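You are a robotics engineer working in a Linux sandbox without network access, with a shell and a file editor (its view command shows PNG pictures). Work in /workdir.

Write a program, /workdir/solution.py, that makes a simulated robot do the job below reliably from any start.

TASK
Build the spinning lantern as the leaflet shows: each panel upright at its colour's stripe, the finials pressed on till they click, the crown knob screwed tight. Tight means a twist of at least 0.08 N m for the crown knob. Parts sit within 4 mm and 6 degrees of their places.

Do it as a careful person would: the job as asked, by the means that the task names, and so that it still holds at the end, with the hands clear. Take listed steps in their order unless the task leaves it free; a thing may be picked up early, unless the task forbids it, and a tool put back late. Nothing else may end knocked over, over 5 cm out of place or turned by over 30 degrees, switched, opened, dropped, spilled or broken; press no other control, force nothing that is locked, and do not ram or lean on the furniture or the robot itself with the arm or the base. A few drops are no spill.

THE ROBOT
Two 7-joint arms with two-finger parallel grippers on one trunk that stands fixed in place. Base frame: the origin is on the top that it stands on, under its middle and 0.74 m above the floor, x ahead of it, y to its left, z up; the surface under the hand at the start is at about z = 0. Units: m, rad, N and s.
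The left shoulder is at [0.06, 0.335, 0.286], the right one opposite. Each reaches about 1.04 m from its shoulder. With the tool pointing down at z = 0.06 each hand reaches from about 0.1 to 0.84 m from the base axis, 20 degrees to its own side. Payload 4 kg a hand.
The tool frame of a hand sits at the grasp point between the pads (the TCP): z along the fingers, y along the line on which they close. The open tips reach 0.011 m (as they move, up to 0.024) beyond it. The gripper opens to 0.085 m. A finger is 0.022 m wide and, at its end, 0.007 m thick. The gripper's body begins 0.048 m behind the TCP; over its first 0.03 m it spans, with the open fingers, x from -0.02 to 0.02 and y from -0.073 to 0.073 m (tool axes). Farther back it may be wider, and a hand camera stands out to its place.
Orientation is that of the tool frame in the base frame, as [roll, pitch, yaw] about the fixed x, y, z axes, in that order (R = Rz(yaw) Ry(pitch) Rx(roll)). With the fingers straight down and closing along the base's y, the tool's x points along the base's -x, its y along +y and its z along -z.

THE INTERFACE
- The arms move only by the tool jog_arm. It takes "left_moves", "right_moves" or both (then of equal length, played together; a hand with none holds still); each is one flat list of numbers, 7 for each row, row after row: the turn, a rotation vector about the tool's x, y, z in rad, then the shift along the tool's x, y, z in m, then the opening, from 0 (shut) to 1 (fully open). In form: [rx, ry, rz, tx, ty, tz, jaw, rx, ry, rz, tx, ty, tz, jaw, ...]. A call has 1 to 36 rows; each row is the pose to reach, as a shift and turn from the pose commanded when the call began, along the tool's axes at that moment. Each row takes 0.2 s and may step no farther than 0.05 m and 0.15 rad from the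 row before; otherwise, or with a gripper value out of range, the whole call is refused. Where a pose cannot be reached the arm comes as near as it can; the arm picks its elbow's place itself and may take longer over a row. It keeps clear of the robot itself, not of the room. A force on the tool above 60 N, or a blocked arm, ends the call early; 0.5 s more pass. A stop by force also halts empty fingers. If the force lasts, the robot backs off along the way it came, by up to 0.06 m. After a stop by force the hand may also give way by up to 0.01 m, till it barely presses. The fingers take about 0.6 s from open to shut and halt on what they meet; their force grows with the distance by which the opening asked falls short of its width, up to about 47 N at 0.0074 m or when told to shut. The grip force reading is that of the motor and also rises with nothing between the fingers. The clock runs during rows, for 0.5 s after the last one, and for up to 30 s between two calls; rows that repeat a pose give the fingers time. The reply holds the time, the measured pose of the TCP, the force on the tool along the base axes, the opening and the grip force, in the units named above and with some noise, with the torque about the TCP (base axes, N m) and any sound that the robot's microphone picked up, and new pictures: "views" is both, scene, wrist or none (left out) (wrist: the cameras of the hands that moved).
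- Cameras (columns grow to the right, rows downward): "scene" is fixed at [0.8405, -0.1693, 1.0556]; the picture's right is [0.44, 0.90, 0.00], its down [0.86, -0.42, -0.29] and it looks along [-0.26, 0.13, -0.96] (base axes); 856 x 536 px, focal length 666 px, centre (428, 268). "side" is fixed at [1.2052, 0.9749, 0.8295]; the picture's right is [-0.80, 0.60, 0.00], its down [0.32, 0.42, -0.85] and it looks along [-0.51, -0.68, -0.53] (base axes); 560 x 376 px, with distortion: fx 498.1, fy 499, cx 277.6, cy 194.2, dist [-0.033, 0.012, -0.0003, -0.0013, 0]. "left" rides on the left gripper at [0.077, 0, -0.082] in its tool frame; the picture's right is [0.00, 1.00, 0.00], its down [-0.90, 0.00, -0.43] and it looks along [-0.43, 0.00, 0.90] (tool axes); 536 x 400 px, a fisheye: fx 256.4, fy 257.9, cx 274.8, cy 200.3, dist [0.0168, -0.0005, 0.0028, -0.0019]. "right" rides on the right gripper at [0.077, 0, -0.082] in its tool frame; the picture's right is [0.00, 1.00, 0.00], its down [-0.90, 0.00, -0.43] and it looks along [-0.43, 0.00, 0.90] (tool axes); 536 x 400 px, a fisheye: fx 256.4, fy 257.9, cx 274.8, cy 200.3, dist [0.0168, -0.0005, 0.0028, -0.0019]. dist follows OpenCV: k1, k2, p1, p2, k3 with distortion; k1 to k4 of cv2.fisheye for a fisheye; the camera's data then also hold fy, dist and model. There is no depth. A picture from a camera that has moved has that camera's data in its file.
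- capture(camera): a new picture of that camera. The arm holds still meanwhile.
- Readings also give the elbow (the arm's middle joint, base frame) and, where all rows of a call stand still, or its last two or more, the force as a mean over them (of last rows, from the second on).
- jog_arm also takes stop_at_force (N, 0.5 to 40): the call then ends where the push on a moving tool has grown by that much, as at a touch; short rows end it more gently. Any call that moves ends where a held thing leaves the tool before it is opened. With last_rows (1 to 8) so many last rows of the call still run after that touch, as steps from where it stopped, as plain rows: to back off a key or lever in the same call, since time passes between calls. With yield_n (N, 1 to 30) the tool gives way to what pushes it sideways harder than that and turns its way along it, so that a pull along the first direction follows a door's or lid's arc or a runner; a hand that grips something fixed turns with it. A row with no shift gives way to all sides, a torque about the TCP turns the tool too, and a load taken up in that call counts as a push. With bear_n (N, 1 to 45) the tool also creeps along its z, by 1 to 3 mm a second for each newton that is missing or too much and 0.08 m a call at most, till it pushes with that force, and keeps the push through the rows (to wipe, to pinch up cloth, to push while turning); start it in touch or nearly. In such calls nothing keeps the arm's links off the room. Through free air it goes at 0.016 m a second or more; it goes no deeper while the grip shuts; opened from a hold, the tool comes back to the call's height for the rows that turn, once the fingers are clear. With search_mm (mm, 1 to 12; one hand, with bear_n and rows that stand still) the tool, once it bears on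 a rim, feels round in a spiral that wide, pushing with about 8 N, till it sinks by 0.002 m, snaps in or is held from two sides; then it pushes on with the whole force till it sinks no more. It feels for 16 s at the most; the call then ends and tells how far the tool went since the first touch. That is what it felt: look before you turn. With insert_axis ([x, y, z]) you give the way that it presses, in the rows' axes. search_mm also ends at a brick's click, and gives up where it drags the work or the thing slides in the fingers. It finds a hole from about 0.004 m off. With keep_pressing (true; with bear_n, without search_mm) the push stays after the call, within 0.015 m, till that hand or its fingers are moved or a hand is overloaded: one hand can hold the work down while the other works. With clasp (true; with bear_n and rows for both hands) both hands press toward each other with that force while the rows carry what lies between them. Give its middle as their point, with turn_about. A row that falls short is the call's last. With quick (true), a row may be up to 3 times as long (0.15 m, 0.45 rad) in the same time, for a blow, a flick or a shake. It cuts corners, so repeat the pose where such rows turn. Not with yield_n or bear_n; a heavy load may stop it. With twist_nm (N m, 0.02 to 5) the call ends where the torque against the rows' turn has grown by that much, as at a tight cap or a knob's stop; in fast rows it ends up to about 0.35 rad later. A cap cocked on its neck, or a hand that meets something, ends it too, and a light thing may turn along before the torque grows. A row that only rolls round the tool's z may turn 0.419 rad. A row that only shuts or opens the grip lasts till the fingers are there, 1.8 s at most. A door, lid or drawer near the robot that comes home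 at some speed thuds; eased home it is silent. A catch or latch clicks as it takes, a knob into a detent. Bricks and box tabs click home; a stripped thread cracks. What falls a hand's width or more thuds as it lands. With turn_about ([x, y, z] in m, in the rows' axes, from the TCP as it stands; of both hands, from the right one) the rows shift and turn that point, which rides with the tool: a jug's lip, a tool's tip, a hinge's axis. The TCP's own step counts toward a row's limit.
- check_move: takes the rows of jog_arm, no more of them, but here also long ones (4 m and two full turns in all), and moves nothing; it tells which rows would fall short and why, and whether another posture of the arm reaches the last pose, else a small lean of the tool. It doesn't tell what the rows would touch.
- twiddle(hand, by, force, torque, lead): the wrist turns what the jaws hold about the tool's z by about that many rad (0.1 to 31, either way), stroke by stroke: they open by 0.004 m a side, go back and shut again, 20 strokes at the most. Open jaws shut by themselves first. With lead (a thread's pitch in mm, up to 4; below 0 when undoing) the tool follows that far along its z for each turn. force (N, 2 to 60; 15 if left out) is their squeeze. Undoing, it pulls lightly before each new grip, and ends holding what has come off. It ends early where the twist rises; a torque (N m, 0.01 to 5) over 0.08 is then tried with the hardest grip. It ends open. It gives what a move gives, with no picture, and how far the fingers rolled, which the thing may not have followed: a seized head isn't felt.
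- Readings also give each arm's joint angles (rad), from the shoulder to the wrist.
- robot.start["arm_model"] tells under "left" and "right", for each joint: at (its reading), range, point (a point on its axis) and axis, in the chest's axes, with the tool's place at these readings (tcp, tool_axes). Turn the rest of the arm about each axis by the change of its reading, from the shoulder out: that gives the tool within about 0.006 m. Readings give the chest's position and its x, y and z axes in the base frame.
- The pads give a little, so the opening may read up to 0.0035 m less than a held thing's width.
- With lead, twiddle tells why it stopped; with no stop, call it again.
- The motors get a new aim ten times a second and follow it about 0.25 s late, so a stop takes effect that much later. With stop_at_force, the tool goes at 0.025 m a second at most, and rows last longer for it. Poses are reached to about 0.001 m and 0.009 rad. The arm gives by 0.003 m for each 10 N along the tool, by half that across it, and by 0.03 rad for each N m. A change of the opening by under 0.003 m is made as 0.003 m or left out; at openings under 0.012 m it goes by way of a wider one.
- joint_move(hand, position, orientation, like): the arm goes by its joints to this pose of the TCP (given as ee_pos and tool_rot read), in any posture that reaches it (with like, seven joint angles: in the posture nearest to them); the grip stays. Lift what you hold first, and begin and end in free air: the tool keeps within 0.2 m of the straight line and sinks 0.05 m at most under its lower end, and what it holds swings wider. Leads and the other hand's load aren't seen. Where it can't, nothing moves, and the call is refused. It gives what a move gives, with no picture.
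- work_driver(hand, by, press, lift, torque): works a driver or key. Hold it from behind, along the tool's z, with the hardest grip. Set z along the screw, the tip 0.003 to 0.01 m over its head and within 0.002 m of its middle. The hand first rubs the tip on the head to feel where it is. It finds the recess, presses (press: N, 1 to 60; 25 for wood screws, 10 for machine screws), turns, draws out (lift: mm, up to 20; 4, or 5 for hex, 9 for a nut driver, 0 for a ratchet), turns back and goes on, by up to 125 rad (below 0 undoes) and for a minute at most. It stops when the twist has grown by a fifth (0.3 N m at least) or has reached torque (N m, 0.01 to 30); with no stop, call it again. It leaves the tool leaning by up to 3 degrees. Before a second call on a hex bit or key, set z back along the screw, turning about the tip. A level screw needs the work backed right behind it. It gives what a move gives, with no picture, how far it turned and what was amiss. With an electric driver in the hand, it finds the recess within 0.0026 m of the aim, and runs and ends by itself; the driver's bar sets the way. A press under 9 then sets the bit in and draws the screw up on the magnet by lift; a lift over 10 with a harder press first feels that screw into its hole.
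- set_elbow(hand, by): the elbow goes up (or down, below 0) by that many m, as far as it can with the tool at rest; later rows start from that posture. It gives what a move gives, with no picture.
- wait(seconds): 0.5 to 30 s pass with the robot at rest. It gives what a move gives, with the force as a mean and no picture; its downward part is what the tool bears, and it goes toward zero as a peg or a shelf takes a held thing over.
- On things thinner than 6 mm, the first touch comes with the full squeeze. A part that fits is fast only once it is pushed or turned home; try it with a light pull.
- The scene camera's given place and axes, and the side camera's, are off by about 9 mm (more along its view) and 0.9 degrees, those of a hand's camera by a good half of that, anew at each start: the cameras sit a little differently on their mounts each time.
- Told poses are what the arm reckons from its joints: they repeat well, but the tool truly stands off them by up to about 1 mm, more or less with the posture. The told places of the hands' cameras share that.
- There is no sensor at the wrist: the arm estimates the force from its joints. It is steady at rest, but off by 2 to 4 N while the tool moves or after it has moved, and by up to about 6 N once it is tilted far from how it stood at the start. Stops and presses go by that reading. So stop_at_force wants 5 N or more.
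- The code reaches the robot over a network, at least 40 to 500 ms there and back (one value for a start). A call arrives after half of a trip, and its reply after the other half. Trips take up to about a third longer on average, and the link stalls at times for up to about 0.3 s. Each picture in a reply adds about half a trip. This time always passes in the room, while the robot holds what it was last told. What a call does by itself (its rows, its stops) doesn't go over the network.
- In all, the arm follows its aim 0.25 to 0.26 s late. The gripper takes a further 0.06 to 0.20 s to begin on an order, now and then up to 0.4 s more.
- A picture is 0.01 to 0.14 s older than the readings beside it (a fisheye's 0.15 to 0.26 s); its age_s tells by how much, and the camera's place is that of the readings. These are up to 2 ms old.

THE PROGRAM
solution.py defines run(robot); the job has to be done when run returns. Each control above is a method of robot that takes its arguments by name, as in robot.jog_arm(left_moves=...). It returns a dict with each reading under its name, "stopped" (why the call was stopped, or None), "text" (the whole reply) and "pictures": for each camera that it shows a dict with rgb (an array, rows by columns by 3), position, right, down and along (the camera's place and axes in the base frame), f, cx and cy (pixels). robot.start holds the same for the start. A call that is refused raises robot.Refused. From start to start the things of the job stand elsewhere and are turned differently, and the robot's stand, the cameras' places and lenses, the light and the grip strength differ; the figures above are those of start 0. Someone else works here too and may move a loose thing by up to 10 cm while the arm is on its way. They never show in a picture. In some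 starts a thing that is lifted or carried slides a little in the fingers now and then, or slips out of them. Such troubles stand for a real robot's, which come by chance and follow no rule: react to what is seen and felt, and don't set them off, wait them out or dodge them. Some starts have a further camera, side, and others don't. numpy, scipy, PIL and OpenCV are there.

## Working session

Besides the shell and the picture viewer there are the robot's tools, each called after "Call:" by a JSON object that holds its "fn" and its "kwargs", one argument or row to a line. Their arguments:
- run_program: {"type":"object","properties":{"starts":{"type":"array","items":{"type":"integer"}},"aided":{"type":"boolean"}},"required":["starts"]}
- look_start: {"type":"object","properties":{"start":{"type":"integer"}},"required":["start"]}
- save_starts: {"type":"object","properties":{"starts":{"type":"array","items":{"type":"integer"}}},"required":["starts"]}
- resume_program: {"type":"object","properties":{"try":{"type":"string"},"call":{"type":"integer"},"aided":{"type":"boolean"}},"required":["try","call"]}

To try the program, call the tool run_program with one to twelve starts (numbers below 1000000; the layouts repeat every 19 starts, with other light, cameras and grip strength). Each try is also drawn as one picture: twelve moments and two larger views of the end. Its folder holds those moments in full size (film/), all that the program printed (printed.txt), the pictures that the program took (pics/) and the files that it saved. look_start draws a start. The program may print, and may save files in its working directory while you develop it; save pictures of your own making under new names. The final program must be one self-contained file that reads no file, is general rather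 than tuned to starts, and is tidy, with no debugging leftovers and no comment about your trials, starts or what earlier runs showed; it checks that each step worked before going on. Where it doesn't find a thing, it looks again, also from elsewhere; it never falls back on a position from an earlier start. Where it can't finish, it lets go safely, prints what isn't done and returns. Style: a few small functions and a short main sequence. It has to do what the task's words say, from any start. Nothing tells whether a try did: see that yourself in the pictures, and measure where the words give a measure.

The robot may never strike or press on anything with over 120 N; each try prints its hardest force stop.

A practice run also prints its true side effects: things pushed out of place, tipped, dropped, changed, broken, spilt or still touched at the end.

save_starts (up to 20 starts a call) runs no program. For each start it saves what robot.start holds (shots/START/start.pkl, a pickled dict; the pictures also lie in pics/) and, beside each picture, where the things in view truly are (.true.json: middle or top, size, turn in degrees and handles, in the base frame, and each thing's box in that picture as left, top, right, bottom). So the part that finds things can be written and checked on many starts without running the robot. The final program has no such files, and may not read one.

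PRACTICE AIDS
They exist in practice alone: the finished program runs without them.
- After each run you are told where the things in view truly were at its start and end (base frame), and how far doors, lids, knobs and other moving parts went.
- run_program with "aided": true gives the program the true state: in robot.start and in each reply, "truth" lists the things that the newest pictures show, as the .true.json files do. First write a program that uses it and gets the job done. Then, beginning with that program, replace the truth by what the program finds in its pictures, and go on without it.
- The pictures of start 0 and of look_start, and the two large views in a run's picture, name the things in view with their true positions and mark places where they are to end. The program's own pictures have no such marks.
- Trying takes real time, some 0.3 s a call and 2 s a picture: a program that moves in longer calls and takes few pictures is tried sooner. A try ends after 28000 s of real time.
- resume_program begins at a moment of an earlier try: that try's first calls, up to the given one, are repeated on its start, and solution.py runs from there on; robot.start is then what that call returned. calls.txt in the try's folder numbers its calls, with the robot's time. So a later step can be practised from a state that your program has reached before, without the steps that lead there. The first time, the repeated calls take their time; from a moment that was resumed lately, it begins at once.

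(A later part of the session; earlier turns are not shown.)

Call:
{"fn": "run_program", "kwargs": {
  "starts": [21,22,23,24,30,25,40,41,42,43,44,45],
  "aided": true
}}

```text
start 21: the program ran to its end; ended at 498 s after 373 calls; force stops 0; side effects: ln red on the floor; picture: runs/009_start21/film.png
truly, at the start (base frame, m): lantern plinth middle [0.605, 0.013, 0.013], turned 18.0 degrees; battery tea light middle [0.704, -0.327, 0.016], turned -134.0 degrees; battery tea light middle [0.683, -0.226, 0.019], turned 95.0 degrees; lantern spindle middle [0.547, 0.165, 0.068], turned 89.0 degrees; picture drum middle [0.587, -0.19, 0.028], turned 90.0 degrees; vane wheel middle [0.501, -0.176, 0.018], turned 71.0 degrees; grooved post middle [0.651, 0.163, 0.082], turned 89.0 degrees; grooved post middle [0.599, 0.164, 0.082], turned 89.0 degrees; grooved post middle [0.495, 0.166, 0.082], turned 89.0 degrees; grooved post middle [0.443, 0.167, 0.082], turned 89.0 degrees; red lantern panel middle [0.65, -0.325, 0.061], turned 90.0 degrees; yellow lantern panel middle [0.592, -0.325, 0.061], turned 90.0 degrees; green lantern panel middle [0.534, -0.325, 0.061], turned 90.0 degrees; blue lantern panel middle [0.476, -0.325, 0.061], turned 90.0 degrees; roof frame middle [0.468, 0.355, 0.023], turned -79.0 degrees; corner finial middle [0.653, 0.223, 0.019], turned 89.0 degrees
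truly, at the end (base frame, m): lantern plinth middle [0.605, 0.013, 0.013], turned 18.0 degrees; battery tea light middle [0.711, -0.352, 0.011], turned 47.0 degrees; battery tea light middle [0.681, -0.226, 0.019], turned 95.0 degrees; lantern spindle middle [0.548, 0.166, 0.068], turned 89.0 degrees; picture drum middle [0.584, -0.19, 0.028], turned 91.0 degrees; vane wheel middle [0.501, -0.177, 0.018], turned 66.0 degrees; grooved post middle [0.651, 0.163, 0.082], turned 89.0 degrees; grooved post middle [0.6, 0.165, 0.082], turned 89.0 degrees; grooved post middle [0.496, 0.166, 0.082], turned 89.0 degrees; grooved post middle [0.444, 0.167, 0.082], turned 89.0 degrees; red lantern panel middle [0.785, -0.256, -0.738], turned 125.0 degrees; yellow lantern panel middle [0.59, -0.322, 0.061], turned 90.0 degrees; green lantern panel middle [0.536, -0.325, 0.06], turned 90.0 degrees; blue lantern panel middle [0.401, -0.323, 0.007], turned 91.0 degrees; roof frame middle [0.469, 0.355, 0.023], turned -80.0 degrees; corner finial middle [0.654, 0.223, 0.019], turned 89.0 degrees

start 22: the program ran to its end; ended at 481 s after 344 calls; force stops 0; side effects: none; picture: runs/009_start22/film.png
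truly, at the start (base frame, m): lantern plinth middle [0.555, 0.004, 0.013], turned 25.0 degrees; battery tea light middle [0.678, -0.187, 0.019], turned -101.0 degrees; battery tea light middle [0.705, -0.293, 0.016], turned 168.0 degrees; lantern spindle middle [0.565, 0.17, 0.068], turned 90.0 degrees; picture drum middle [0.581, -0.187, 0.028], turned 94.0 degrees; vane wheel middle [0.476, -0.166, 0.018], turned -178.0 degrees; grooved post middle [0.669, 0.17, 0.082], turned 90.0 degrees; grooved post middle [0.617, 0.17, 0.082], turned 90.0 degrees; grooved post middle [0.513, 0.17, 0.082], turned 90.0 degrees; grooved post middle [0.461, 0.17, 0.082], turned 90.0 degrees; red lantern panel middle [0.653, -0.317, 0.061], turned 94.0 degrees; yellow lantern panel middle [0.595, -0.321, 0.061], turned 94.0 degrees; green lantern panel middle [0.537, -0.325, 0.061], turned 94.0 degrees; blue lantern panel middle [0.479, -0.328, 0.061], turned 94.0 degrees; roof frame middle [0.503, 0.294, 0.023], turned 63.0 degrees; corner finial middle [0.67, 0.23, 0.019], turned 90.0 degrees
truly, at the end (base frame, m): lantern plinth middle [0.555, 0.004, 0.013], turned 25.0 degrees; battery tea light middle [0.681, -0.188, 0.019], turned -99.0 degrees; battery tea light middle [0.708, -0.293, 0.015], turned 172.0 degrees; lantern spindle middle [0.566, 0.171, 0.068], turned 90.0 degrees; picture drum middle [0.582, -0.19, 0.028], turned 90.0 degrees; vane wheel middle [0.476, -0.168, 0.018], turned 178.0 degrees; grooved post middle [0.669, 0.171, 0.082], turned 90.0 degrees; grooved post middle [0.618, 0.171, 0.082], turned 90.0 degrees; grooved post middle [0.514, 0.171, 0.082], turned 90.0 degrees; grooved post middle [0.462, 0.17, 0.082], turned 90.0 degrees; red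 lantern panel middle [0.657, -0.319, 0.061], turned 94.0 degrees; yellow lantern panel middle [0.601, -0.345, 0.06], turned 94.0 degrees; green lantern panel middle [0.538, -0.325, 0.061], turned 94.0 degrees; blue lantern panel middle [0.484, -0.33, 0.06], turned 94.0 degrees; roof frame middle [0.503, 0.294, 0.023], turned 63.0 degrees; corner finial middle [0.671, 0.231, 0.019], turned 90.0 degrees

start 23: the program ran to its end; ended at 598 s after 353 calls; force stops 0; side effects: none; picture: runs/009_start23/film.png
truly, at the start (base frame, m): lantern plinth middle [0.502, 0.002, 0.013], turned 179.0 degrees; battery tea light middle [0.681, -0.216, 0.019], turned -13.0 degrees; battery tea light middle [0.693, -0.388, 0.019], turned -105.0 degrees; lantern spindle middle [0.563, 0.162, 0.068], turned 97.0 degrees; picture drum middle [0.637, -0.044, 0.02], turned -147.0 degrees; vane wheel middle [0.487, -0.19, 0.018], turned 90.0 degrees; grooved post middle [0.666, 0.174, 0.082], turned 97.0 degrees; grooved post middle [0.615, 0.168, 0.082], turned 97.0 degrees; grooved post middle [0.511, 0.156, 0.082], turned 97.0 degrees; grooved post middle [0.46, 0.15, 0.082], turned 97.0 degrees; red lantern panel middle [0.65, -0.325, 0.061], turned 90.0 degrees; yellow lantern panel middle [0.592, -0.325, 0.061], turned 90.0 degrees; green lantern panel middle [0.534, -0.325, 0.061], turned 90.0 degrees; blue lantern panel middle [0.476, -0.325, 0.061], turned 90.0 degrees; roof frame middle [0.491, 0.299, 0.023], turned 97.0 degrees; corner finial middle [0.639, 0.234, 0.016], turned -116.0 degrees
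truly, at the end (base frame, m): lantern plinth middle [0.502, 0.002, 0.013], turned 179.0 degrees; battery tea light middle [0.68, -0.216, 0.019], turned -13.0 degrees; battery tea light middle [0.688, -0.399, 0.016], turned -114.0 degrees; lantern spindle middle [0.564, 0.162, 0.068], turned 95.0 degrees; picture drum middle [0.641, -0.041, 0.02], turned -147.0 degrees; vane wheel middle [0.484, -0.189, 0.018], turned 82.0 degrees; grooved post middle [0.666, 0.174, 0.082], turned 97.0 degrees; grooved post middle [0.614, 0.169, 0.082], turned 97.0 degrees; grooved post middle [0.512, 0.155, 0.082], turned 97.0 degrees; grooved post middle [0.461, 0.149, 0.082], turned 97.0 degrees; red lantern panel middle [0.749, -0.315, 0.002], turned 75.0 degrees; yellow lantern panel middle [0.595, -0.324, 0.03], turned 90.0 degrees; green lantern panel middle [0.536, -0.326, 0.06], turned 90.0 degrees; blue lantern panel middle [0.473, -0.325, 0.06], turned 90.0 degrees; roof frame middle [0.493, 0.299, 0.023], turned 97.0 degrees; corner finial middle [0.643, 0.233, 0.016], turned -23.0 degrees

start 24: the program ran to its end; ended at 501 s after 371 calls; force stops 0; side effects: none; picture: runs/009_start24/film.png
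truly, at the start (base frame, m): lantern plinth middle [0.606, 0.013, 0.013], turned 74.0 degrees; battery tea light middle [0.665, -0.22, 0.019], turned 90.0 degrees; battery tea light middle [0.665, -0.158, 0.019], turned 90.0 degrees; lantern spindle middle [0.556, 0.171, 0.068], turned 89.0 degrees; picture drum middle [0.581, -0.176, 0.028], turned -149.0 degrees; vane wheel middle [0.479, -0.149, 0.018], turned 95.0 degrees; grooved post middle [0.66, 0.169, 0.082], turned 89.0 degrees; grooved post middle [0.608, 0.17, 0.082], turned 89.0 degrees; grooved post middle [0.504, 0.172, 0.082], turned 89.0 degrees; grooved post middle [0.452, 0.173, 0.082], turned 89.0 degrees; red lantern panel middle [0.65, -0.325, 0.061], turned 90.0 degrees; yellow lantern panel middle [0.592, -0.325, 0.061], turned 90.0 degrees; green lantern panel middle [0.534, -0.325, 0.061], turned 90.0 degrees; blue lantern panel middle [0.476, -0.325, 0.061], turned 90.0 degrees; roof frame middle [0.504, 0.317, 0.023], turned 89.0 degrees; corner finial middle [0.635, 0.221, 0.016], turned 26.0 degrees
truly, at the end (base frame, m): lantern plinth middle [0.606, 0.013, 0.013], turned 74.0 degrees; battery tea light middle [0.665, -0.22, 0.019], turned 91.0 degrees; battery tea light middle [0.666, -0.158, 0.019], turned 89.0 degrees; lantern spindle middle [0.556, 0.171, 0.068], turned 89.0 degrees; picture drum middle [0.581, -0.177, 0.028], turned -149.0 degrees; vane wheel middle [0.477, -0.149, 0.018], turned 87.0 degrees; grooved post middle [0.66, 0.169, 0.082], turned 89.0 degrees; grooved post middle [0.608, 0.169, 0.082], turned 89.0 degrees; grooved post middle [0.505, 0.172, 0.082], turned 88.0 degrees; grooved post middle [0.453, 0.172, 0.082], turned 89.0 degrees; red lantern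 panel middle [0.653, -0.33, 0.06], turned 90.0 degrees; yellow lantern panel middle [0.592, -0.326, 0.061], turned 90.0 degrees; green lantern panel middle [0.536, -0.32, 0.061], turned 90.0 degrees; blue lantern panel middle [0.473, -0.325, 0.06], turned 90.0 degrees; roof frame middle [0.505, 0.317, 0.023], turned 89.0 degrees; corner finial middle [0.637, 0.218, 0.016], turned -64.0 degrees

start 30: the program ran to its end; ended at 441 s after 328 calls; force stops 0; side effects: ln red on the floor; picture: runs/009_start30/film.png
truly, at the start (base frame, m): lantern plinth middle [0.51, 0.009, 0.013], turned 100.0 degrees; battery tea light middle [0.705, -0.267, 0.016], turned 1.0 degrees; battery tea light middle [0.706, -0.137, 0.015], turned 19.0 degrees; lantern spindle middle [0.556, 0.171, 0.068], turned 88.0 degrees; picture drum middle [0.621, -0.138, 0.028], turned -76.0 degrees; vane wheel middle [0.492, -0.16, 0.018], turned -145.0 degrees; grooved post middle [0.66, 0.168, 0.082], turned 88.0 degrees; grooved post middle [0.608, 0.17, 0.082], turned 88.0 degrees; grooved post middle [0.504, 0.173, 0.082], turned 88.0 degrees; grooved post middle [0.452, 0.174, 0.082], turned 88.0 degrees; red lantern panel middle [0.65, -0.325, 0.061], turned 90.0 degrees; yellow lantern panel middle [0.592, -0.325, 0.061], turned 90.0 degrees; green lantern panel middle [0.534, -0.325, 0.061], turned 90.0 degrees; blue lantern panel middle [0.476, -0.325, 0.061], turned 90.0 degrees; roof frame middle [0.456, 0.361, 0.023], turned 15.0 degrees; corner finial middle [0.624, 0.24, 0.016], turned -129.0 degrees
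truly, at the end (base frame, m): lantern plinth middle [0.51, 0.009, 0.013], turned 100.0 degrees; battery tea light middle [0.706, -0.267, 0.015], turned 4.0 degrees; battery tea light middle [0.707, -0.137, 0.015], turned 19.0 degrees; lantern spindle middle [0.557, 0.17, 0.068], turned 88.0 degrees; picture drum middle [0.621, -0.137, 0.028], turned -76.0 degrees; vane wheel middle [0.492, -0.16, 0.018], turned -137.0 degrees; grooved post middle [0.66, 0.167, 0.082], turned 88.0 degrees; grooved post middle [0.609, 0.17, 0.082], turned 88.0 degrees; grooved post middle [0.505, 0.172, 0.082], turned 88.0 degrees; grooved post middle [0.453, 0.174, 0.082], turned 88.0 degrees; red lantern panel middle [0.604, -0.724, -0.738], turned 0.0 degrees; yellow lantern panel middle [0.59, -0.324, 0.06], turned 90.0 degrees; green lantern panel middle [0.537, -0.33, 0.061], turned 90.0 degrees; blue lantern panel middle [0.503, -0.324, 0.07], turned 90.0 degrees; roof frame middle [0.455, 0.362, 0.023], turned 14.0 degrees; corner finial middle [0.624, 0.24, 0.016], turned -130.0 degrees

start 25: the program ran to its end; ended at 532 s after 372 calls; force stops 0; side effects: ln light1 broken; picture: runs/009_start25/film.png
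truly, at the start (base frame, m): lantern plinth middle [0.556, 0.081, 0.013], turned 177.0 degrees; battery tea light middle [0.704, -0.33, 0.016], turned 43.0 degrees; battery tea light middle [0.567, -0.186, 0.019], turned 36.0 degrees; lantern spindle middle [0.565, 0.22, 0.068], turned 90.0 degrees; picture drum middle [0.592, -0.118, 0.028], turned 161.0 degrees; vane wheel middle [0.463, -0.113, 0.018], turned -22.0 degrees; grooved post middle [0.669, 0.22, 0.082], turned 90.0 degrees; grooved post middle [0.617, 0.22, 0.082], turned 90.0 degrees; grooved post middle [0.513, 0.22, 0.082], turned 90.0 degrees; grooved post middle [0.461, 0.22, 0.082], turned 90.0 degrees; red lantern panel middle [0.65, -0.275, 0.061], turned 90.0 degrees; yellow lantern panel middle [0.592, -0.275, 0.061], turned 90.0 degrees; green lantern panel middle [0.534, -0.275, 0.061], turned 90.0 degrees; blue lantern panel middle [0.476, -0.275, 0.061], turned 90.0 degrees; roof frame middle [0.544, 0.434, 0.023], turned -85.0 degrees; corner finial middle [0.67, 0.28, 0.019], turned 90.0 degrees
truly, at the end (base frame, m): lantern plinth middle [0.556, 0.081, 0.013], turned 177.0 degrees; battery tea light middle [0.708, -0.33, 0.015], turned 44.0 degrees; battery tea light middle [0.565, -0.188, 0.019], turned 37.0 degrees; lantern spindle middle [0.565, 0.22, 0.068], turned 75.0 degrees; picture drum middle [0.591, -0.121, 0.028], turned 162.0 degrees; vane wheel middle [0.462, -0.114, 0.018], turned -22.0 degrees; grooved post middle [0.67, 0.22, 0.082], turned 90.0 degrees; grooved post middle [0.617, 0.22, 0.082], turned 90.0 degrees; grooved post middle [0.514, 0.221, 0.082], turned 90.0 degrees; grooved post middle [0.462, 0.221, 0.082], turned 90.0 degrees; red lantern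 panel middle [0.647, -0.277, 0.06], turned 90.0 degrees; yellow lantern panel middle [0.595, -0.303, 0.06], turned 90.0 degrees; green lantern panel middle [0.564, -0.273, 0.068], turned 90.0 degrees; blue lantern panel middle [0.408, -0.274, 0.007], turned 88.0 degrees; roof frame middle [0.544, 0.435, 0.023], turned -85.0 degrees; corner finial middle [0.671, 0.28, 0.019], turned 90.0 degrees

start 40: the program ran to its end; ended at 531 s after 368 calls; force stops 0; side effects: none; picture: runs/009_start40/film.png
truly, at the start (base frame, m): lantern plinth middle [0.605, 0.013, 0.013], turned 18.0 degrees; battery tea light middle [0.704, -0.327, 0.016], turned -134.0 degrees; battery tea light middle [0.683, -0.226, 0.019], turned 95.0 degrees; lantern spindle middle [0.547, 0.165, 0.068], turned 89.0 degrees; picture drum middle [0.587, -0.19, 0.028], turned 90.0 degrees; vane wheel middle [0.501, -0.176, 0.018], turned 71.0 degrees; grooved post middle [0.651, 0.163, 0.082], turned 89.0 degrees; grooved post middle [0.599, 0.164, 0.082], turned 89.0 degrees; grooved post middle [0.495, 0.166, 0.082], turned 89.0 degrees; grooved post middle [0.443, 0.167, 0.082], turned 89.0 degrees; red lantern panel middle [0.65, -0.325, 0.061], turned 90.0 degrees; yellow lantern panel middle [0.592, -0.325, 0.061], turned 90.0 degrees; green lantern panel middle [0.534, -0.325, 0.061], turned 90.0 degrees; blue lantern panel middle [0.476, -0.325, 0.061], turned 90.0 degrees; roof frame middle [0.468, 0.355, 0.023], turned -79.0 degrees; corner finial middle [0.653, 0.223, 0.019], turned 89.0 degrees
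truly, at the end (base frame, m): lantern plinth middle [0.605, 0.013, 0.013], turned 18.0 degrees; battery tea light middle [0.704, -0.327, 0.015], turned -135.0 degrees; battery tea light middle [0.683, -0.227, 0.019], turned 95.0 degrees; lantern spindle middle [0.547, 0.166, 0.068], turned 89.0 degrees; picture drum middle [0.586, -0.19, 0.028], turned 90.0 degrees; vane wheel middle [0.499, -0.176, 0.018], turned 70.0 degrees; grooved post middle [0.651, 0.163, 0.082], turned 89.0 degrees; grooved post middle [0.598, 0.164, 0.082], turned 89.0 degrees; grooved post middle [0.496, 0.167, 0.082], turned 89.0 degrees; grooved post middle [0.444, 0.168, 0.082], turned 89.0 degrees; red lantern panel middle [0.648, -0.329, 0.061], turned 90.0 degrees; yellow lantern panel middle [0.595, -0.325, 0.06], turned 90.0 degrees; green lantern panel middle [0.535, -0.325, 0.033], turned 90.0 degrees; blue lantern panel middle [0.473, -0.325, 0.06], turned 90.0 degrees; roof frame middle [0.468, 0.356, 0.023], turned -79.0 degrees; corner finial middle [0.653, 0.224, 0.019], turned 89.0 degrees

start 41: the program ran to its end; ended at 613 s after 361 calls; force stops 0; side effects: none; picture: runs/009_start41/film.png
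truly, at the start (base frame, m): lantern plinth middle [0.555, 0.004, 0.013], turned 25.0 degrees; battery tea light middle [0.678, -0.187, 0.019], turned -101.0 degrees; battery tea light middle [0.705, -0.293, 0.016], turned 168.0 degrees; lantern spindle middle [0.565, 0.17, 0.068], turned 90.0 degrees; picture drum middle [0.581, -0.187, 0.028], turned 94.0 degrees; vane wheel middle [0.476, -0.166, 0.018], turned -178.0 degrees; grooved post middle [0.669, 0.17, 0.082], turned 90.0 degrees; grooved post middle [0.617, 0.17, 0.082], turned 90.0 degrees; grooved post middle [0.513, 0.17, 0.082], turned 90.0 degrees; grooved post middle [0.461, 0.17, 0.082], turned 90.0 degrees; red lantern panel middle [0.653, -0.317, 0.061], turned 94.0 degrees; yellow lantern panel middle [0.595, -0.321, 0.061], turned 94.0 degrees; green lantern panel middle [0.537, -0.325, 0.061], turned 94.0 degrees; blue lantern panel middle [0.479, -0.328, 0.061], turned 94.0 degrees; roof frame middle [0.503, 0.294, 0.023], turned 63.0 degrees; corner finial middle [0.67, 0.23, 0.019], turned 90.0 degrees
truly, at the end (base frame, m): lantern plinth middle [0.555, 0.004, 0.013], turned 25.0 degrees; battery tea light middle [0.678, -0.187, 0.019], turned -100.0 degrees; battery tea light middle [0.705, -0.293, 0.015], turned 169.0 degrees; lantern spindle middle [0.565, 0.17, 0.068], turned 89.0 degrees; picture drum middle [0.58, -0.185, 0.028], turned 94.0 degrees; vane wheel middle [0.504, -0.228, 0.018], turned 177.0 degrees; grooved post middle [0.669, 0.169, 0.082], turned 90.0 degrees; grooved post middle [0.616, 0.17, 0.082], turned 90.0 degrees; grooved post middle [0.512, 0.17, 0.082], turned 90.0 degrees; grooved post middle [0.461, 0.17, 0.082], turned 90.0 degrees; red lantern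 panel middle [0.65, -0.325, 0.06], turned 94.0 degrees; yellow lantern panel middle [0.569, -0.327, 0.033], turned 109.0 degrees; green lantern panel middle [0.54, -0.324, 0.03], turned 94.0 degrees; blue lantern panel middle [0.599, -0.473, 0.002], turned 40.0 degrees; roof frame middle [0.504, 0.295, 0.023], turned 63.0 degrees; corner finial middle [0.67, 0.231, 0.019], turned 90.0 degrees

start 42: the program ran to its end; ended at 643 s after 353 calls; force stops 0; side effects: ln red on the floor; picture: runs/009_start42/film.png
truly, at the start (base frame, m): lantern plinth middle [0.502, 0.002, 0.013], turned 179.0 degrees; battery tea light middle [0.681, -0.216, 0.019], turned -13.0 degrees; battery tea light middle [0.693, -0.388, 0.019], turned -105.0 degrees; lantern spindle middle [0.563, 0.162, 0.068], turned 97.0 degrees; picture drum middle [0.637, -0.044, 0.02], turned -147.0 degrees; vane wheel middle [0.487, -0.19, 0.018], turned 90.0 degrees; grooved post middle [0.666, 0.174, 0.082], turned 97.0 degrees; grooved post middle [0.615, 0.168, 0.082], turned 97.0 degrees; grooved post middle [0.511, 0.156, 0.082], turned 97.0 degrees; grooved post middle [0.46, 0.15, 0.082], turned 97.0 degrees; red lantern panel middle [0.65, -0.325, 0.061], turned 90.0 degrees; yellow lantern panel middle [0.592, -0.325, 0.061], turned 90.0 degrees; green lantern panel middle [0.534, -0.325, 0.061], turned 90.0 degrees; blue lantern panel middle [0.476, -0.325, 0.061], turned 90.0 degrees; roof frame middle [0.491, 0.299, 0.023], turned 97.0 degrees; corner finial middle [0.639, 0.234, 0.016], turned -116.0 degrees
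truly, at the end (base frame, m): lantern plinth middle [0.502, 0.002, 0.013], turned 179.0 degrees; battery tea light middle [0.614, -0.187, 0.019], turned -14.0 degrees; battery tea light middle [0.692, -0.402, 0.015], turned -92.0 degrees; lantern spindle middle [0.563, 0.163, 0.068], turned 97.0 degrees; picture drum middle [0.638, -0.044, 0.02], turned -147.0 degrees; vane wheel middle [0.485, -0.189, 0.018], turned 88.0 degrees; grooved post middle [0.666, 0.175, 0.082], turned 97.0 degrees; grooved post middle [0.615, 0.168, 0.082], turned 97.0 degrees; grooved post middle [0.511, 0.156, 0.082], turned 97.0 degrees; grooved post middle [0.46, 0.15, 0.082], turned 97.0 degrees; red lantern panel middle [0.817, -0.364, -0.738], turned 127.0 degrees; yellow lantern panel middle [0.59, -0.325, 0.06], turned 90.0 degrees; green lantern panel middle [0.532, -0.328, 0.06], turned 90.0 degrees; blue lantern panel middle [0.474, -0.325, 0.06], turned 90.0 degrees; roof frame middle [0.492, 0.3, 0.023], turned 97.0 degrees; corner finial middle [0.642, 0.233, 0.016], turned -23.0 degrees

start 43: the program ran to its end; ended at 540 s after 361 calls; force stops 0; side effects: none; picture: runs/009_start43/film.png
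truly, at the start (base frame, m): lantern plinth middle [0.606, 0.013, 0.013], turned 74.0 degrees; battery tea light middle [0.665, -0.22, 0.019], turned 90.0 degrees; battery tea light middle [0.665, -0.158, 0.019], turned 90.0 degrees; lantern spindle middle [0.556, 0.171, 0.068], turned 89.0 degrees; picture drum middle [0.581, -0.176, 0.028], turned -149.0 degrees; vane wheel middle [0.479, -0.149, 0.018], turned 95.0 degrees; grooved post middle [0.66, 0.169, 0.082], turned 89.0 degrees; grooved post middle [0.608, 0.17, 0.082], turned 89.0 degrees; grooved post middle [0.504, 0.172, 0.082], turned 89.0 degrees; grooved post middle [0.452, 0.173, 0.082], turned 89.0 degrees; red lantern panel middle [0.65, -0.325, 0.061], turned 90.0 degrees; yellow lantern panel middle [0.592, -0.325, 0.061], turned 90.0 degrees; green lantern panel middle [0.534, -0.325, 0.061], turned 90.0 degrees; blue lantern panel middle [0.476, -0.325, 0.061], turned 90.0 degrees; roof frame middle [0.504, 0.317, 0.023], turned 89.0 degrees; corner finial middle [0.635, 0.221, 0.016], turned 26.0 degrees
truly, at the end (base frame, m): lantern plinth middle [0.606, 0.013, 0.013], turned 74.0 degrees; battery tea light middle [0.666, -0.219, 0.019], turned 93.0 degrees; battery tea light middle [0.665, -0.16, 0.019], turned 92.0 degrees; lantern spindle middle [0.557, 0.171, 0.068], turned 82.0 degrees; picture drum middle [0.58, -0.174, 0.028], turned -149.0 degrees; vane wheel middle [0.48, -0.149, 0.018], turned 87.0 degrees; grooved post middle [0.661, 0.169, 0.082], turned 89.0 degrees; grooved post middle [0.608, 0.17, 0.082], turned 89.0 degrees; grooved post middle [0.505, 0.171, 0.082], turned 89.0 degrees; grooved post middle [0.453, 0.173, 0.082], turned 89.0 degrees; red lantern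 panel middle [0.73, -0.326, 0.004], turned 92.0 degrees; yellow lantern panel middle [0.59, -0.317, 0.06], turned 90.0 degrees; green lantern panel middle [0.538, -0.325, 0.06], turned 90.0 degrees; blue lantern panel middle [0.476, -0.326, 0.03], turned 90.0 degrees; roof frame middle [0.504, 0.317, 0.023], turned 85.0 degrees; corner finial middle [0.637, 0.218, 0.016], turned -64.0 degrees

start 44: the program ran to its end; ended at 608 s after 368 calls; force stops 0; side effects: ln light1 broken; picture: runs/009_start44/film.png
truly, at the start (base frame, m): lantern plinth middle [0.556, 0.081, 0.013], turned 177.0 degrees; battery tea light middle [0.704, -0.33, 0.016], turned 43.0 degrees; battery tea light middle [0.567, -0.186, 0.019], turned 36.0 degrees; lantern spindle middle [0.565, 0.22, 0.068], turned 90.0 degrees; picture drum middle [0.592, -0.118, 0.028], turned 161.0 degrees; vane wheel middle [0.463, -0.113, 0.018], turned -22.0 degrees; grooved post middle [0.669, 0.22, 0.082], turned 90.0 degrees; grooved post middle [0.617, 0.22, 0.082], turned 90.0 degrees; grooved post middle [0.513, 0.22, 0.082], turned 90.0 degrees; grooved post middle [0.461, 0.22, 0.082], turned 90.0 degrees; red lantern panel middle [0.65, -0.275, 0.061], turned 90.0 degrees; yellow lantern panel middle [0.592, -0.275, 0.061], turned 90.0 degrees; green lantern panel middle [0.534, -0.275, 0.061], turned 90.0 degrees; blue lantern panel middle [0.476, -0.275, 0.061], turned 90.0 degrees; roof frame middle [0.544, 0.434, 0.023], turned -85.0 degrees; corner finial middle [0.67, 0.28, 0.019], turned 90.0 degrees
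truly, at the end (base frame, m): lantern plinth middle [0.556, 0.081, 0.013], turned 177.0 degrees; battery tea light middle [0.704, -0.33, 0.015], turned 43.0 degrees; battery tea light middle [0.567, -0.186, 0.019], turned 35.0 degrees; lantern spindle middle [0.564, 0.22, 0.068], turned 90.0 degrees; picture drum middle [0.591, -0.119, 0.028], turned 161.0 degrees; vane wheel middle [0.462, -0.112, 0.018], turned -22.0 degrees; grooved post middle [0.67, 0.22, 0.082], turned 90.0 degrees; grooved post middle [0.616, 0.22, 0.082], turned 90.0 degrees; grooved post middle [0.513, 0.22, 0.082], turned 90.0 degrees; grooved post middle [0.461, 0.219, 0.082], turned 90.0 degrees; red lantern panel middle [0.649, -0.274, 0.061], turned 90.0 degrees; yellow lantern panel middle [0.595, -0.275, 0.06], turned 90.0 degrees; green lantern panel middle [0.536, -0.278, 0.033], turned 90.0 degrees; blue lantern panel middle [0.476, -0.275, 0.061], turned 90.0 degrees; roof frame middle [0.543, 0.434, 0.023], turned -85.0 degrees; corner finial middle [0.671, 0.28, 0.019], turned 90.0 degrees

start 45: the program ran to its end; ended at 474 s after 347 calls; force stops 0; side effects: none; picture: runs/009_start45/film.png
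truly, at the start (base frame, m): lantern plinth middle [0.534, 0.061, 0.013], turned -23.0 degrees; battery tea light middle [0.697, -0.208, 0.016], turned -35.0 degrees; battery tea light middle [0.683, -0.116, 0.019], turned 99.0 degrees; lantern spindle middle [0.555, 0.222, 0.068], turned 91.0 degrees; picture drum middle [0.581, -0.139, 0.028], turned 90.0 degrees; vane wheel middle [0.46, -0.111, 0.018], turned 47.0 degrees; grooved post middle [0.659, 0.223, 0.082], turned 91.0 degrees; grooved post middle [0.607, 0.223, 0.082], turned 91.0 degrees; grooved post middle [0.503, 0.221, 0.082], turned 91.0 degrees; grooved post middle [0.451, 0.221, 0.082], turned 91.0 degrees; red lantern panel middle [0.644, -0.274, 0.061], turned 90.0 degrees; yellow lantern panel middle [0.586, -0.274, 0.061], turned 90.0 degrees; green lantern panel middle [0.528, -0.273, 0.061], turned 90.0 degrees; blue lantern panel middle [0.47, -0.273, 0.061], turned 90.0 degrees; roof frame middle [0.472, 0.377, 0.023], turned -151.0 degrees; corner finial middle [0.66, 0.283, 0.019], turned 91.0 degrees
truly, at the end (base frame, m): lantern plinth middle [0.534, 0.061, 0.013], turned -23.0 degrees; battery tea light middle [0.7, -0.207, 0.015], turned -32.0 degrees; battery tea light middle [0.684, -0.116, 0.019], turned 100.0 degrees; lantern spindle middle [0.556, 0.221, 0.068], turned 75.0 degrees; picture drum middle [0.579, -0.141, 0.028], turned 94.0 degrees; vane wheel middle [0.458, -0.112, 0.018], turned 55.0 degrees; grooved post middle [0.661, 0.223, 0.082], turned 91.0 degrees; grooved post middle [0.609, 0.222, 0.082], turned 91.0 degrees; grooved post middle [0.504, 0.221, 0.082], turned 91.0 degrees; grooved post middle [0.453, 0.221, 0.082], turned 91.0 degrees; red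 lantern panel middle [0.647, -0.274, 0.06], turned 90.0 degrees; yellow lantern panel middle [0.616, -0.275, 0.068], turned 90.0 degrees; green lantern panel middle [0.531, -0.271, 0.06], turned 90.0 degrees; blue lantern panel middle [0.469, -0.271, 0.061], turned 90.0 degrees; roof frame middle [0.474, 0.376, 0.023], turned -150.0 degrees; corner finial middle [0.661, 0.283, 0.019], turned 90.0 degrees
```

```bash
cd /workdir; for k in 21 40 22 41 23 42 24 43 25 44 30 45; do echo "== $k: $(grep -c '^N ' runs/009_start$k/log.txt) cycles; grip $(grep 'play1 ' runs/009_start$k/log.txt | awk '{for(i=1;i<=NF;i++) if($i=="gap") print $(i+2)}' | sort -n | tail -1)"; grep -E '^(N |Trace|.*Error)' runs/009_start$k/log.txt | grep -v -E 't[0-9]+ *$' | cut -c1-250; done
```

```text
== 21: 23 cycles; grip 39.3
N 2 spindle t44 carry 5.4s d[ 1 -2  1] tilt 0 gap 4.8 
N 5 post t111 carry 5.5s d[0 0 2] tilt 0 gap 18.0  ; low 7.4s d[-1 -1  2] tilt 0 gap 18.0 
N 10 green panel t214 lift 1.4s d[ 0  5 32] tilt 4 gap 0.0  ; LOST at [0.537, -0.325, 0.06] from [ 0.532 -0.325  0.061]
N 11 yellow panel t223 lift 1.4s d[-1  3  1] tilt 0 gap 2.8  ; high 3.1s d[-1  3  1] tilt 0 gap 2.8  ; carry 5.6s d[0 2 1] tilt 0 gap 2.8  ; low 7.6s d[0 2 0] tilt 0 gap 2.8 
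N 12 red panel t241 lift 1.4s d[0 2 0] tilt 0 gap 2.8  ; high 3.1s d[-1  2  1] tilt 0 gap 2.8  ; carry 5.6s d[-1  2  7] tilt 1 gap 2.8  ; low 7.6s d[-1  2  7] tilt 1 gap 2.8 
N 15 tea light t310 high 3.1s d[1 2 0] tilt 0 gap 27.2  ; carry 5.5s d[0 2 0] tilt 0 gap 27.2  ; low 7.4s d[1 2 0] tilt 0 gap 27.2 
N 16 spindle t335 carry 5.5s d[0 2 1] tilt 0 gap 4.8 
N 18 vane wheel t378 lift 1.4s d[ 1 -2  0] tilt 0 gap 16.0  ; low 7.4s d[ 0 -2 -1] tilt 0 gap 16.0 
N 20 post t422 lift 1.4s d[ 0  1 16] tilt 1 gap 18.0  ; high 3.1s d[ 0  1 16] tilt 1 gap 18.0  ; carry 5.4s d[ 0  1 16] tilt 1 gap 18.0  ; low 7.4s d[-1  0 16] tilt 1 gap 18.0 
N 23 blue panel t485 high 3.1s d[ 0 -2  0] tilt 0 gap 2.8  ; carry 5.5s d[-1 -2  0] tilt 0 gap 2.8  ; low 7.4s d[ 0 -2  1] tilt 0 gap 2.8 
== 40: 23 cycles; grip 46.5
N 10 green panel t227 high 3.4s d[0 2 1] tilt 0 gap 2.7  ; low 8.0s d[0 2 0] tilt 0 gap 2.7 
N 11 yellow panel MOVED [4. 0. 5.] 90.0 4
N 12 red panel t248 low 8.0s d[0 2 0] tilt 0 gap 2.7 
N 20 post t447 high 3.4s d[ 0 -2  1] tilt 0 gap 18.0  ; carry 6.6s d[ 0 -2  1] tilt 0 gap 18.0 
N 21 post t469 carry 5.9s d[0 2 0] tilt 0 gap 18.0 
N 22 post t491 carry 5.9s d[1 2 0] tilt 0 gap 18.0 
== 22: 23 cycles; grip 37.3
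N 6 post t134 high 3.4s d[ 0 -1 13] tilt 2 gap 17.8  ; carry 5.7s d[ 0 -1 13] tilt 2 gap 17.8  ; low 7.7s d[-1 -1 13] tilt 2 gap 17.8 
N 11 yellow panel MISS 0.0073
N 12 red panel MOVED [ 4. -2.  6.] 94.0 2
N 15 tea light t305 lift 1.4s d[ 0 -3  0] tilt 0 gap 29.0  ; high 3.2s d[ 0 -3  0] tilt 0 gap 29.0  ; carry 5.5s d[-1 -3  1] tilt 0 gap 29.0  ; low 7.5s d[ 0 -3  0] tilt 0 gap 29.0 
N 17 drum t354 lift 1.4s d[ 0 -3  0] tilt 0 gap 56.0  ; high 3.1s d[ 1 -3  0] tilt 0 gap 56.0  ; carry 5.5s d[ 0 -4 -1] tilt 0 gap 55.6  ; low 7.4s d[ 0 -3 -1] tilt 0 gap 55.6 
N 18 vane wheel t373 high 3.2s d[ 1 -2 -1] tilt 0 gap 15.0 
N 23 blue panel MOVED [ 5. -2.  5.] 94.0 4
== 41: 23 cycles; grip 39.4
N 4 vane wheel MOVED [ 28. -60.   1.] -179.0 0
N 7 post t166 carry 7.3s d[0 1 2] tilt 0 gap 18.2  ; low 10.0s d[2 1 3] tilt 0 gap 18.2 
N 8 post t192 high 4.1s d[-1  0  3] tilt 0 gap 18.2  ; carry 7.2s d[0 1 3] tilt 0 gap 18.2  ; low 9.9s d[1 1 2] tilt 0 gap 18.2 
N 10 green panel t246 carry 7.5s d[ 1 -2  6] tilt 1 gap 2.6  ; low 10.2s d[ 1 -2  5] tilt 1 gap 2.6 
N 11 yellow panel t269 lift 1.8s d[ 0  3 -1] tilt 0 gap 2.6  ; high 4.2s d[ 0  3 -1] tilt 0 gap 2.6  ; carry 7.6s d[1 3 0] tilt 0 gap 2.6  ; low 10.2s d[0 3 0] tilt 0 gap 2.6 
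N 12 red panel t294 high 4.2s d[-1 -2  1] tilt 0 gap 2.6  ; low 10.2s d[ 0 -2  0] tilt 0 gap 2.6 
N 23 blue panel t607 high 3.9s d[ 153 -108  210] tilt 90 gap 0.0  ; LOST at [0.599, -0.473, 0.002] from [ 0.479 -0.328  0.061]
== 23: 23 cycles; grip 47.4
N 3 spindle t81 lift 1.8s d[ 0  0 25] tilt 0 gap 4.7  ; high 4.3s d[ 0  0 25] tilt 0 gap 4.7  ; carry 7.5s d[ 0  1 25] tilt 0 gap 4.7  ; low 10.1s d[ 0  0 25] tilt 0 gap 4.7 
N 4 drum t112 lift 1.9s d[ 0  0 30] tilt 0 gap 52.1  ; high 4.4s d[-24   1 169] tilt 0 gap 52.1  ; carry 8.2s d[-24   0 168] tilt 0 gap 52.1  ; low 10.8s d[-2  0 40] tilt 0 gap 52.1 
N 11 green panel t298 carry 7.1s d[-1  2  1] tilt 0 gap 2.8  ; low 9.7s d[-1  2  1] tilt 0 gap 2.8 
N 13 red panel t345 lift 1.6s d[ 0 -3  0] tilt 0 gap 2.8  ; high 4.0s d[ 1 -3 -1] tilt 0 gap 2.8  ; carry 7.0s d[ 1 -3 -1] tilt 0 gap 2.8  ; low 9.7s d[ 0 -2  0] tilt 0 gap 2.8 
N 16 tea light MOVED [ -5. -11.  -7.] -114.0 27
N 18 drum MOVED [4. 3. 2.] -147.0 0
N 19 vane wheel t472 high 4.1s d[ 0  0 -4] tilt 0 gap 14.9  ; carry 7.1s d[ 0  0 -4] tilt 0 gap 14.9  ; low 9.7s d[ 0  0 -4] tilt 0 gap 14.9 
N 20 post t501 carry 7.2s d[-1  0  3] tilt 0 gap 18.0  ; low 9.9s d[0 0 3] tilt 0 gap 18.0 
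N 23 post t580 carry 7.9s d[0 0 2] tilt 0 gap 18.0  ; low 10.6s d[0 0 4] tilt 0 gap 18.0 
== 42: 23 cycles; grip 35.3
N 3 spindle t87 carry 7.8s d[0 0 2] tilt 0 gap 4.8 
N 11 green panel t320 carry 8.7s d[0 2 0] tilt 0 gap 2.9 
N 12 yellow panel t346 low 10.8s d[0 2 0] tilt 0 gap 2.9 
N 13 red panel t373 carry 8.7s d[-1  2  1] tilt 0 gap 2.9  ; low 11.8s d[0 2 0] tilt 0 gap 2.9 
N 15 tea light MOVED [-67.  29.  -4.] -14.0 0
N 16 tea light MOVED [ -1. -14.  -8.] -92.0 22
N 17 spindle t450 lift 1.8s d[-1 -2  1] tilt 0 gap 4.8  ; high 4.4s d[ 0 -2  1] tilt 0 gap 4.8 
N 22 post t596 carry 7.7s d[1 2 0] tilt 0 gap 17.9 
== 24: 23 cycles; grip 41.1
N 11 green panel t234 lift 1.4s d[0 2 0] tilt 0 gap 2.8  ; high 3.2s d[0 2 1] tilt 0 gap 2.8  ; carry 5.5s d[0 2 1] tilt 0 gap 2.8  ; low 7.4s d[0 2 1] tilt 0 gap 2.8 
N 12 yellow panel MISS 0.012
== 43: 23 cycles; grip 41.0
N 5 vane wheel t130 carry 6.2s d[ 0 -1 -4] tilt 0 gap 14.7  ; low 8.5s d[-1  0 -4] tilt 0 gap 14.7 
N 10 blue panel t249 high 3.5s d[0 2 0] tilt 0 gap 2.7  ; carry 6.2s d[0 2 1] tilt 0 gap 2.7  ; low 8.4s d[0 2 1] tilt 0 gap 2.7 
N 11 green panel MOVED [5. 0. 5.] 90.0 4
N 12 yellow panel t271 low 8.5s d[0 2 1] tilt 0 gap 2.7 
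N 13 red panel t291 lift 1.5s d[0 2 0] tilt 0 gap 2.7  ; high 3.5s d[-1  2  1] tilt 0 gap 2.7  ; carry 6.1s d[-1  2  0] tilt 0 gap 2.7  ; low 8.4s d[0 2 0] tilt 0 gap 2.7 
N 14 roof frame t316 low 8.7s d[0 0 2] tilt 0 gap 23.7 
N 15 tea light t343 high 3.7s d[0 1 4] tilt 0 gap 27.3  ; carry 6.5s d[0 1 4] tilt 0 gap 27.3  ; low 8.7s d[-1  0  5] tilt 0 gap 27.3 
N 16 tea light t367 carry 6.2s d[ 0 -1  2] tilt 0 gap 28.8  ; low 8.4s d[0 0 2] tilt 0 gap 28.8 
N 17 spindle t394 high 3.3s d[  0   2 163] tilt 1 gap 0.0  ; LOST at [0.557, 0.17, 0.068] from [0.556 0.171 0.068]
N 21 post t479 high 3.5s d[0 0 3] tilt 0 gap 18.0  ; carry 6.3s d[ 0 -1  5] tilt 0 gap 18.0  ; low 8.6s d[0 0 5] tilt 0 gap 18.0 
N 22 post t501 low 8.5s d[-1 -2  1] tilt 0 gap 18.0 
== 25: 23 cycles; grip 39.1
N 3 drum t70 lift 1.4s d[ 0 -2  0] tilt 0 gap 55.4 
N 10 green panel t225 lift 1.5s d[0 2 0] tilt 0 gap 2.7  ; high 3.5s d[0 2 1] tilt 0 gap 2.7  ; low 8.1s d[0 2 0] tilt 0 gap 2.7 
N 11 yellow panel MISS 0.007
N 17 drum t382 lift 1.4s d[ 0 -2  0] tilt 0 gap 55.4  ; high 3.4s d[ 0 -2  0] tilt 0 gap 55.4  ; carry 5.9s d[ 1 -2  0] tilt 0 gap 55.4  ; low 8.0s d[ 0 -2 -1] tilt 0 gap 55.4 
N 22 post t494 lift 1.4s d[-1  2  1] tilt 0 gap 17.9  ; carry 6.0s d[0 2 1] tilt 0 gap 17.9 
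N 23 blue panel t518 lift 1.4s d[ 0 -2  0] tilt 0 gap 2.7  ; high 3.4s d[ 0 -4  0] tilt 0 gap 2.7  ; carry 5.9s d[-1 -2 -1] tilt 0 gap 2.7  ; low 8.0s d[-1 -3 -1] tilt 0 gap 2.7 
== 44: 23 cycles; grip 35.5
N 3 drum t78 carry 7.2s d[ 0 -2  0] tilt 0 gap 55.3 
N 10 green panel t261 lift 1.6s d[-1  2  0] tilt 0 gap 2.7 
N 11 yellow panel MOVED [4. 0. 5.] 90.0 4
N 12 red panel t286 carry 7.0s d[-1  2  0] tilt 0 gap 2.7 
N 21 post t537 high 4.1s d[0 0 2] tilt 0 gap 18.0  ; carry 7.1s d[0 0 2] tilt 0 gap 18.0 
N 23 blue panel t590 high 4.1s d[0 0 2] tilt 0 gap 2.7 
== 30: 21 cycles; grip 43.3
N 8 blue panel t174 carry 5.5s d[0 0 6] tilt 0 gap 2.7  ; low 7.5s d[0 0 6] tilt 0 gap 2.7 
N 9 green panel t192 low 7.4s d[0 1 4] tilt 0 gap 2.7 
N 11 red panel t230 lift 1.4s d[0 2 1] tilt 0 gap 2.7  ; high 3.2s d[0 2 0] tilt 0 gap 2.7  ; carry 5.5s d[0 2 0] tilt 0 gap 2.7  ; low 7.5s d[0 3 1] tilt 0 gap 2.7 
N 12 roof frame t252 lift 1.3s d[ 5  0 30] tilt 0 gap 0.0  ; LOST at [0.455, 0.362, 0.023] from [0.456 0.361 0.023]
N 15 vane wheel t306 lift 1.4s d[0 2 0] tilt 0 gap 14.8  ; high 3.1s d[0 3 0] tilt 0 gap 14.8  ; carry 5.5s d[0 2 0] tilt 0 gap 14.8  ; low 7.4s d[0 2 0] tilt 0 gap 14.8 
N 18 post t371 carry 5.4s d[0 0 3] tilt 0 gap 17.9  ; low 7.4s d[ 0 -1  3] tilt 0 gap 17.9 
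N 20 blue panel t415 lift 1.4s d[ 0 -2  0] tilt 0 gap 2.7  ; high 3.1s d[ 0 -3  0] tilt 0 gap 2.7  ; carry 5.5s d[ 0 -2 -1] tilt 0 gap 2.7  ; low 7.4s d[ 0 -3 -1] tilt 0 gap 2.7 
N 21 green panel MISS 0.0125
== 45: 22 cycles; grip 44.3
N 4 vane wheel t88 lift 1.5s d[-1 -1 30] tilt 0 gap 0.0  ; LOST at [0.459, -0.111, 0.018] from [ 0.46  -0.111  0.018]
N 8 post t160 low 7.4s d[0 1 2] tilt 0 gap 18.0 
N 10 green panel t204 lift 1.4s d[0 3 1] tilt 0 gap 2.8  ; high 3.1s d[-1  2  0] tilt 0 gap 2.8  ; carry 5.4s d[0 2 1] tilt 0 gap 2.8  ; low 7.4s d[0 2 0] tilt 0 gap 2.8 
N 11 yellow panel t223 lift 1.4s d[0 2 1] tilt 0 gap 2.8  ; high 3.1s d[0 2 0] tilt 0 gap 2.8  ; carry 5.6s d[1 2 1] tilt 0 gap 2.8  ; low 7.5s d[1 3 1] tilt 0 gap 2.8 
N 12 red panel MISS 0.0136
N 16 spindle t331 lift 1.3s d[ 1  0 20] tilt 0 gap 4.8  ; high 3.1s d[ 0  0 20] tilt 1 gap 4.8  ; carry 5.4s d[ 0 -1 22] tilt 0 gap 4.8  ; low 7.3s d[ 0 -1 22] tilt 0 gap 4.8 
N 22 blue panel t461 carry 5.4s d[-1  0  7] tilt 0 gap 2.8  ; low 7.3s d[0 0 7] tilt 0 gap 2.8 
```

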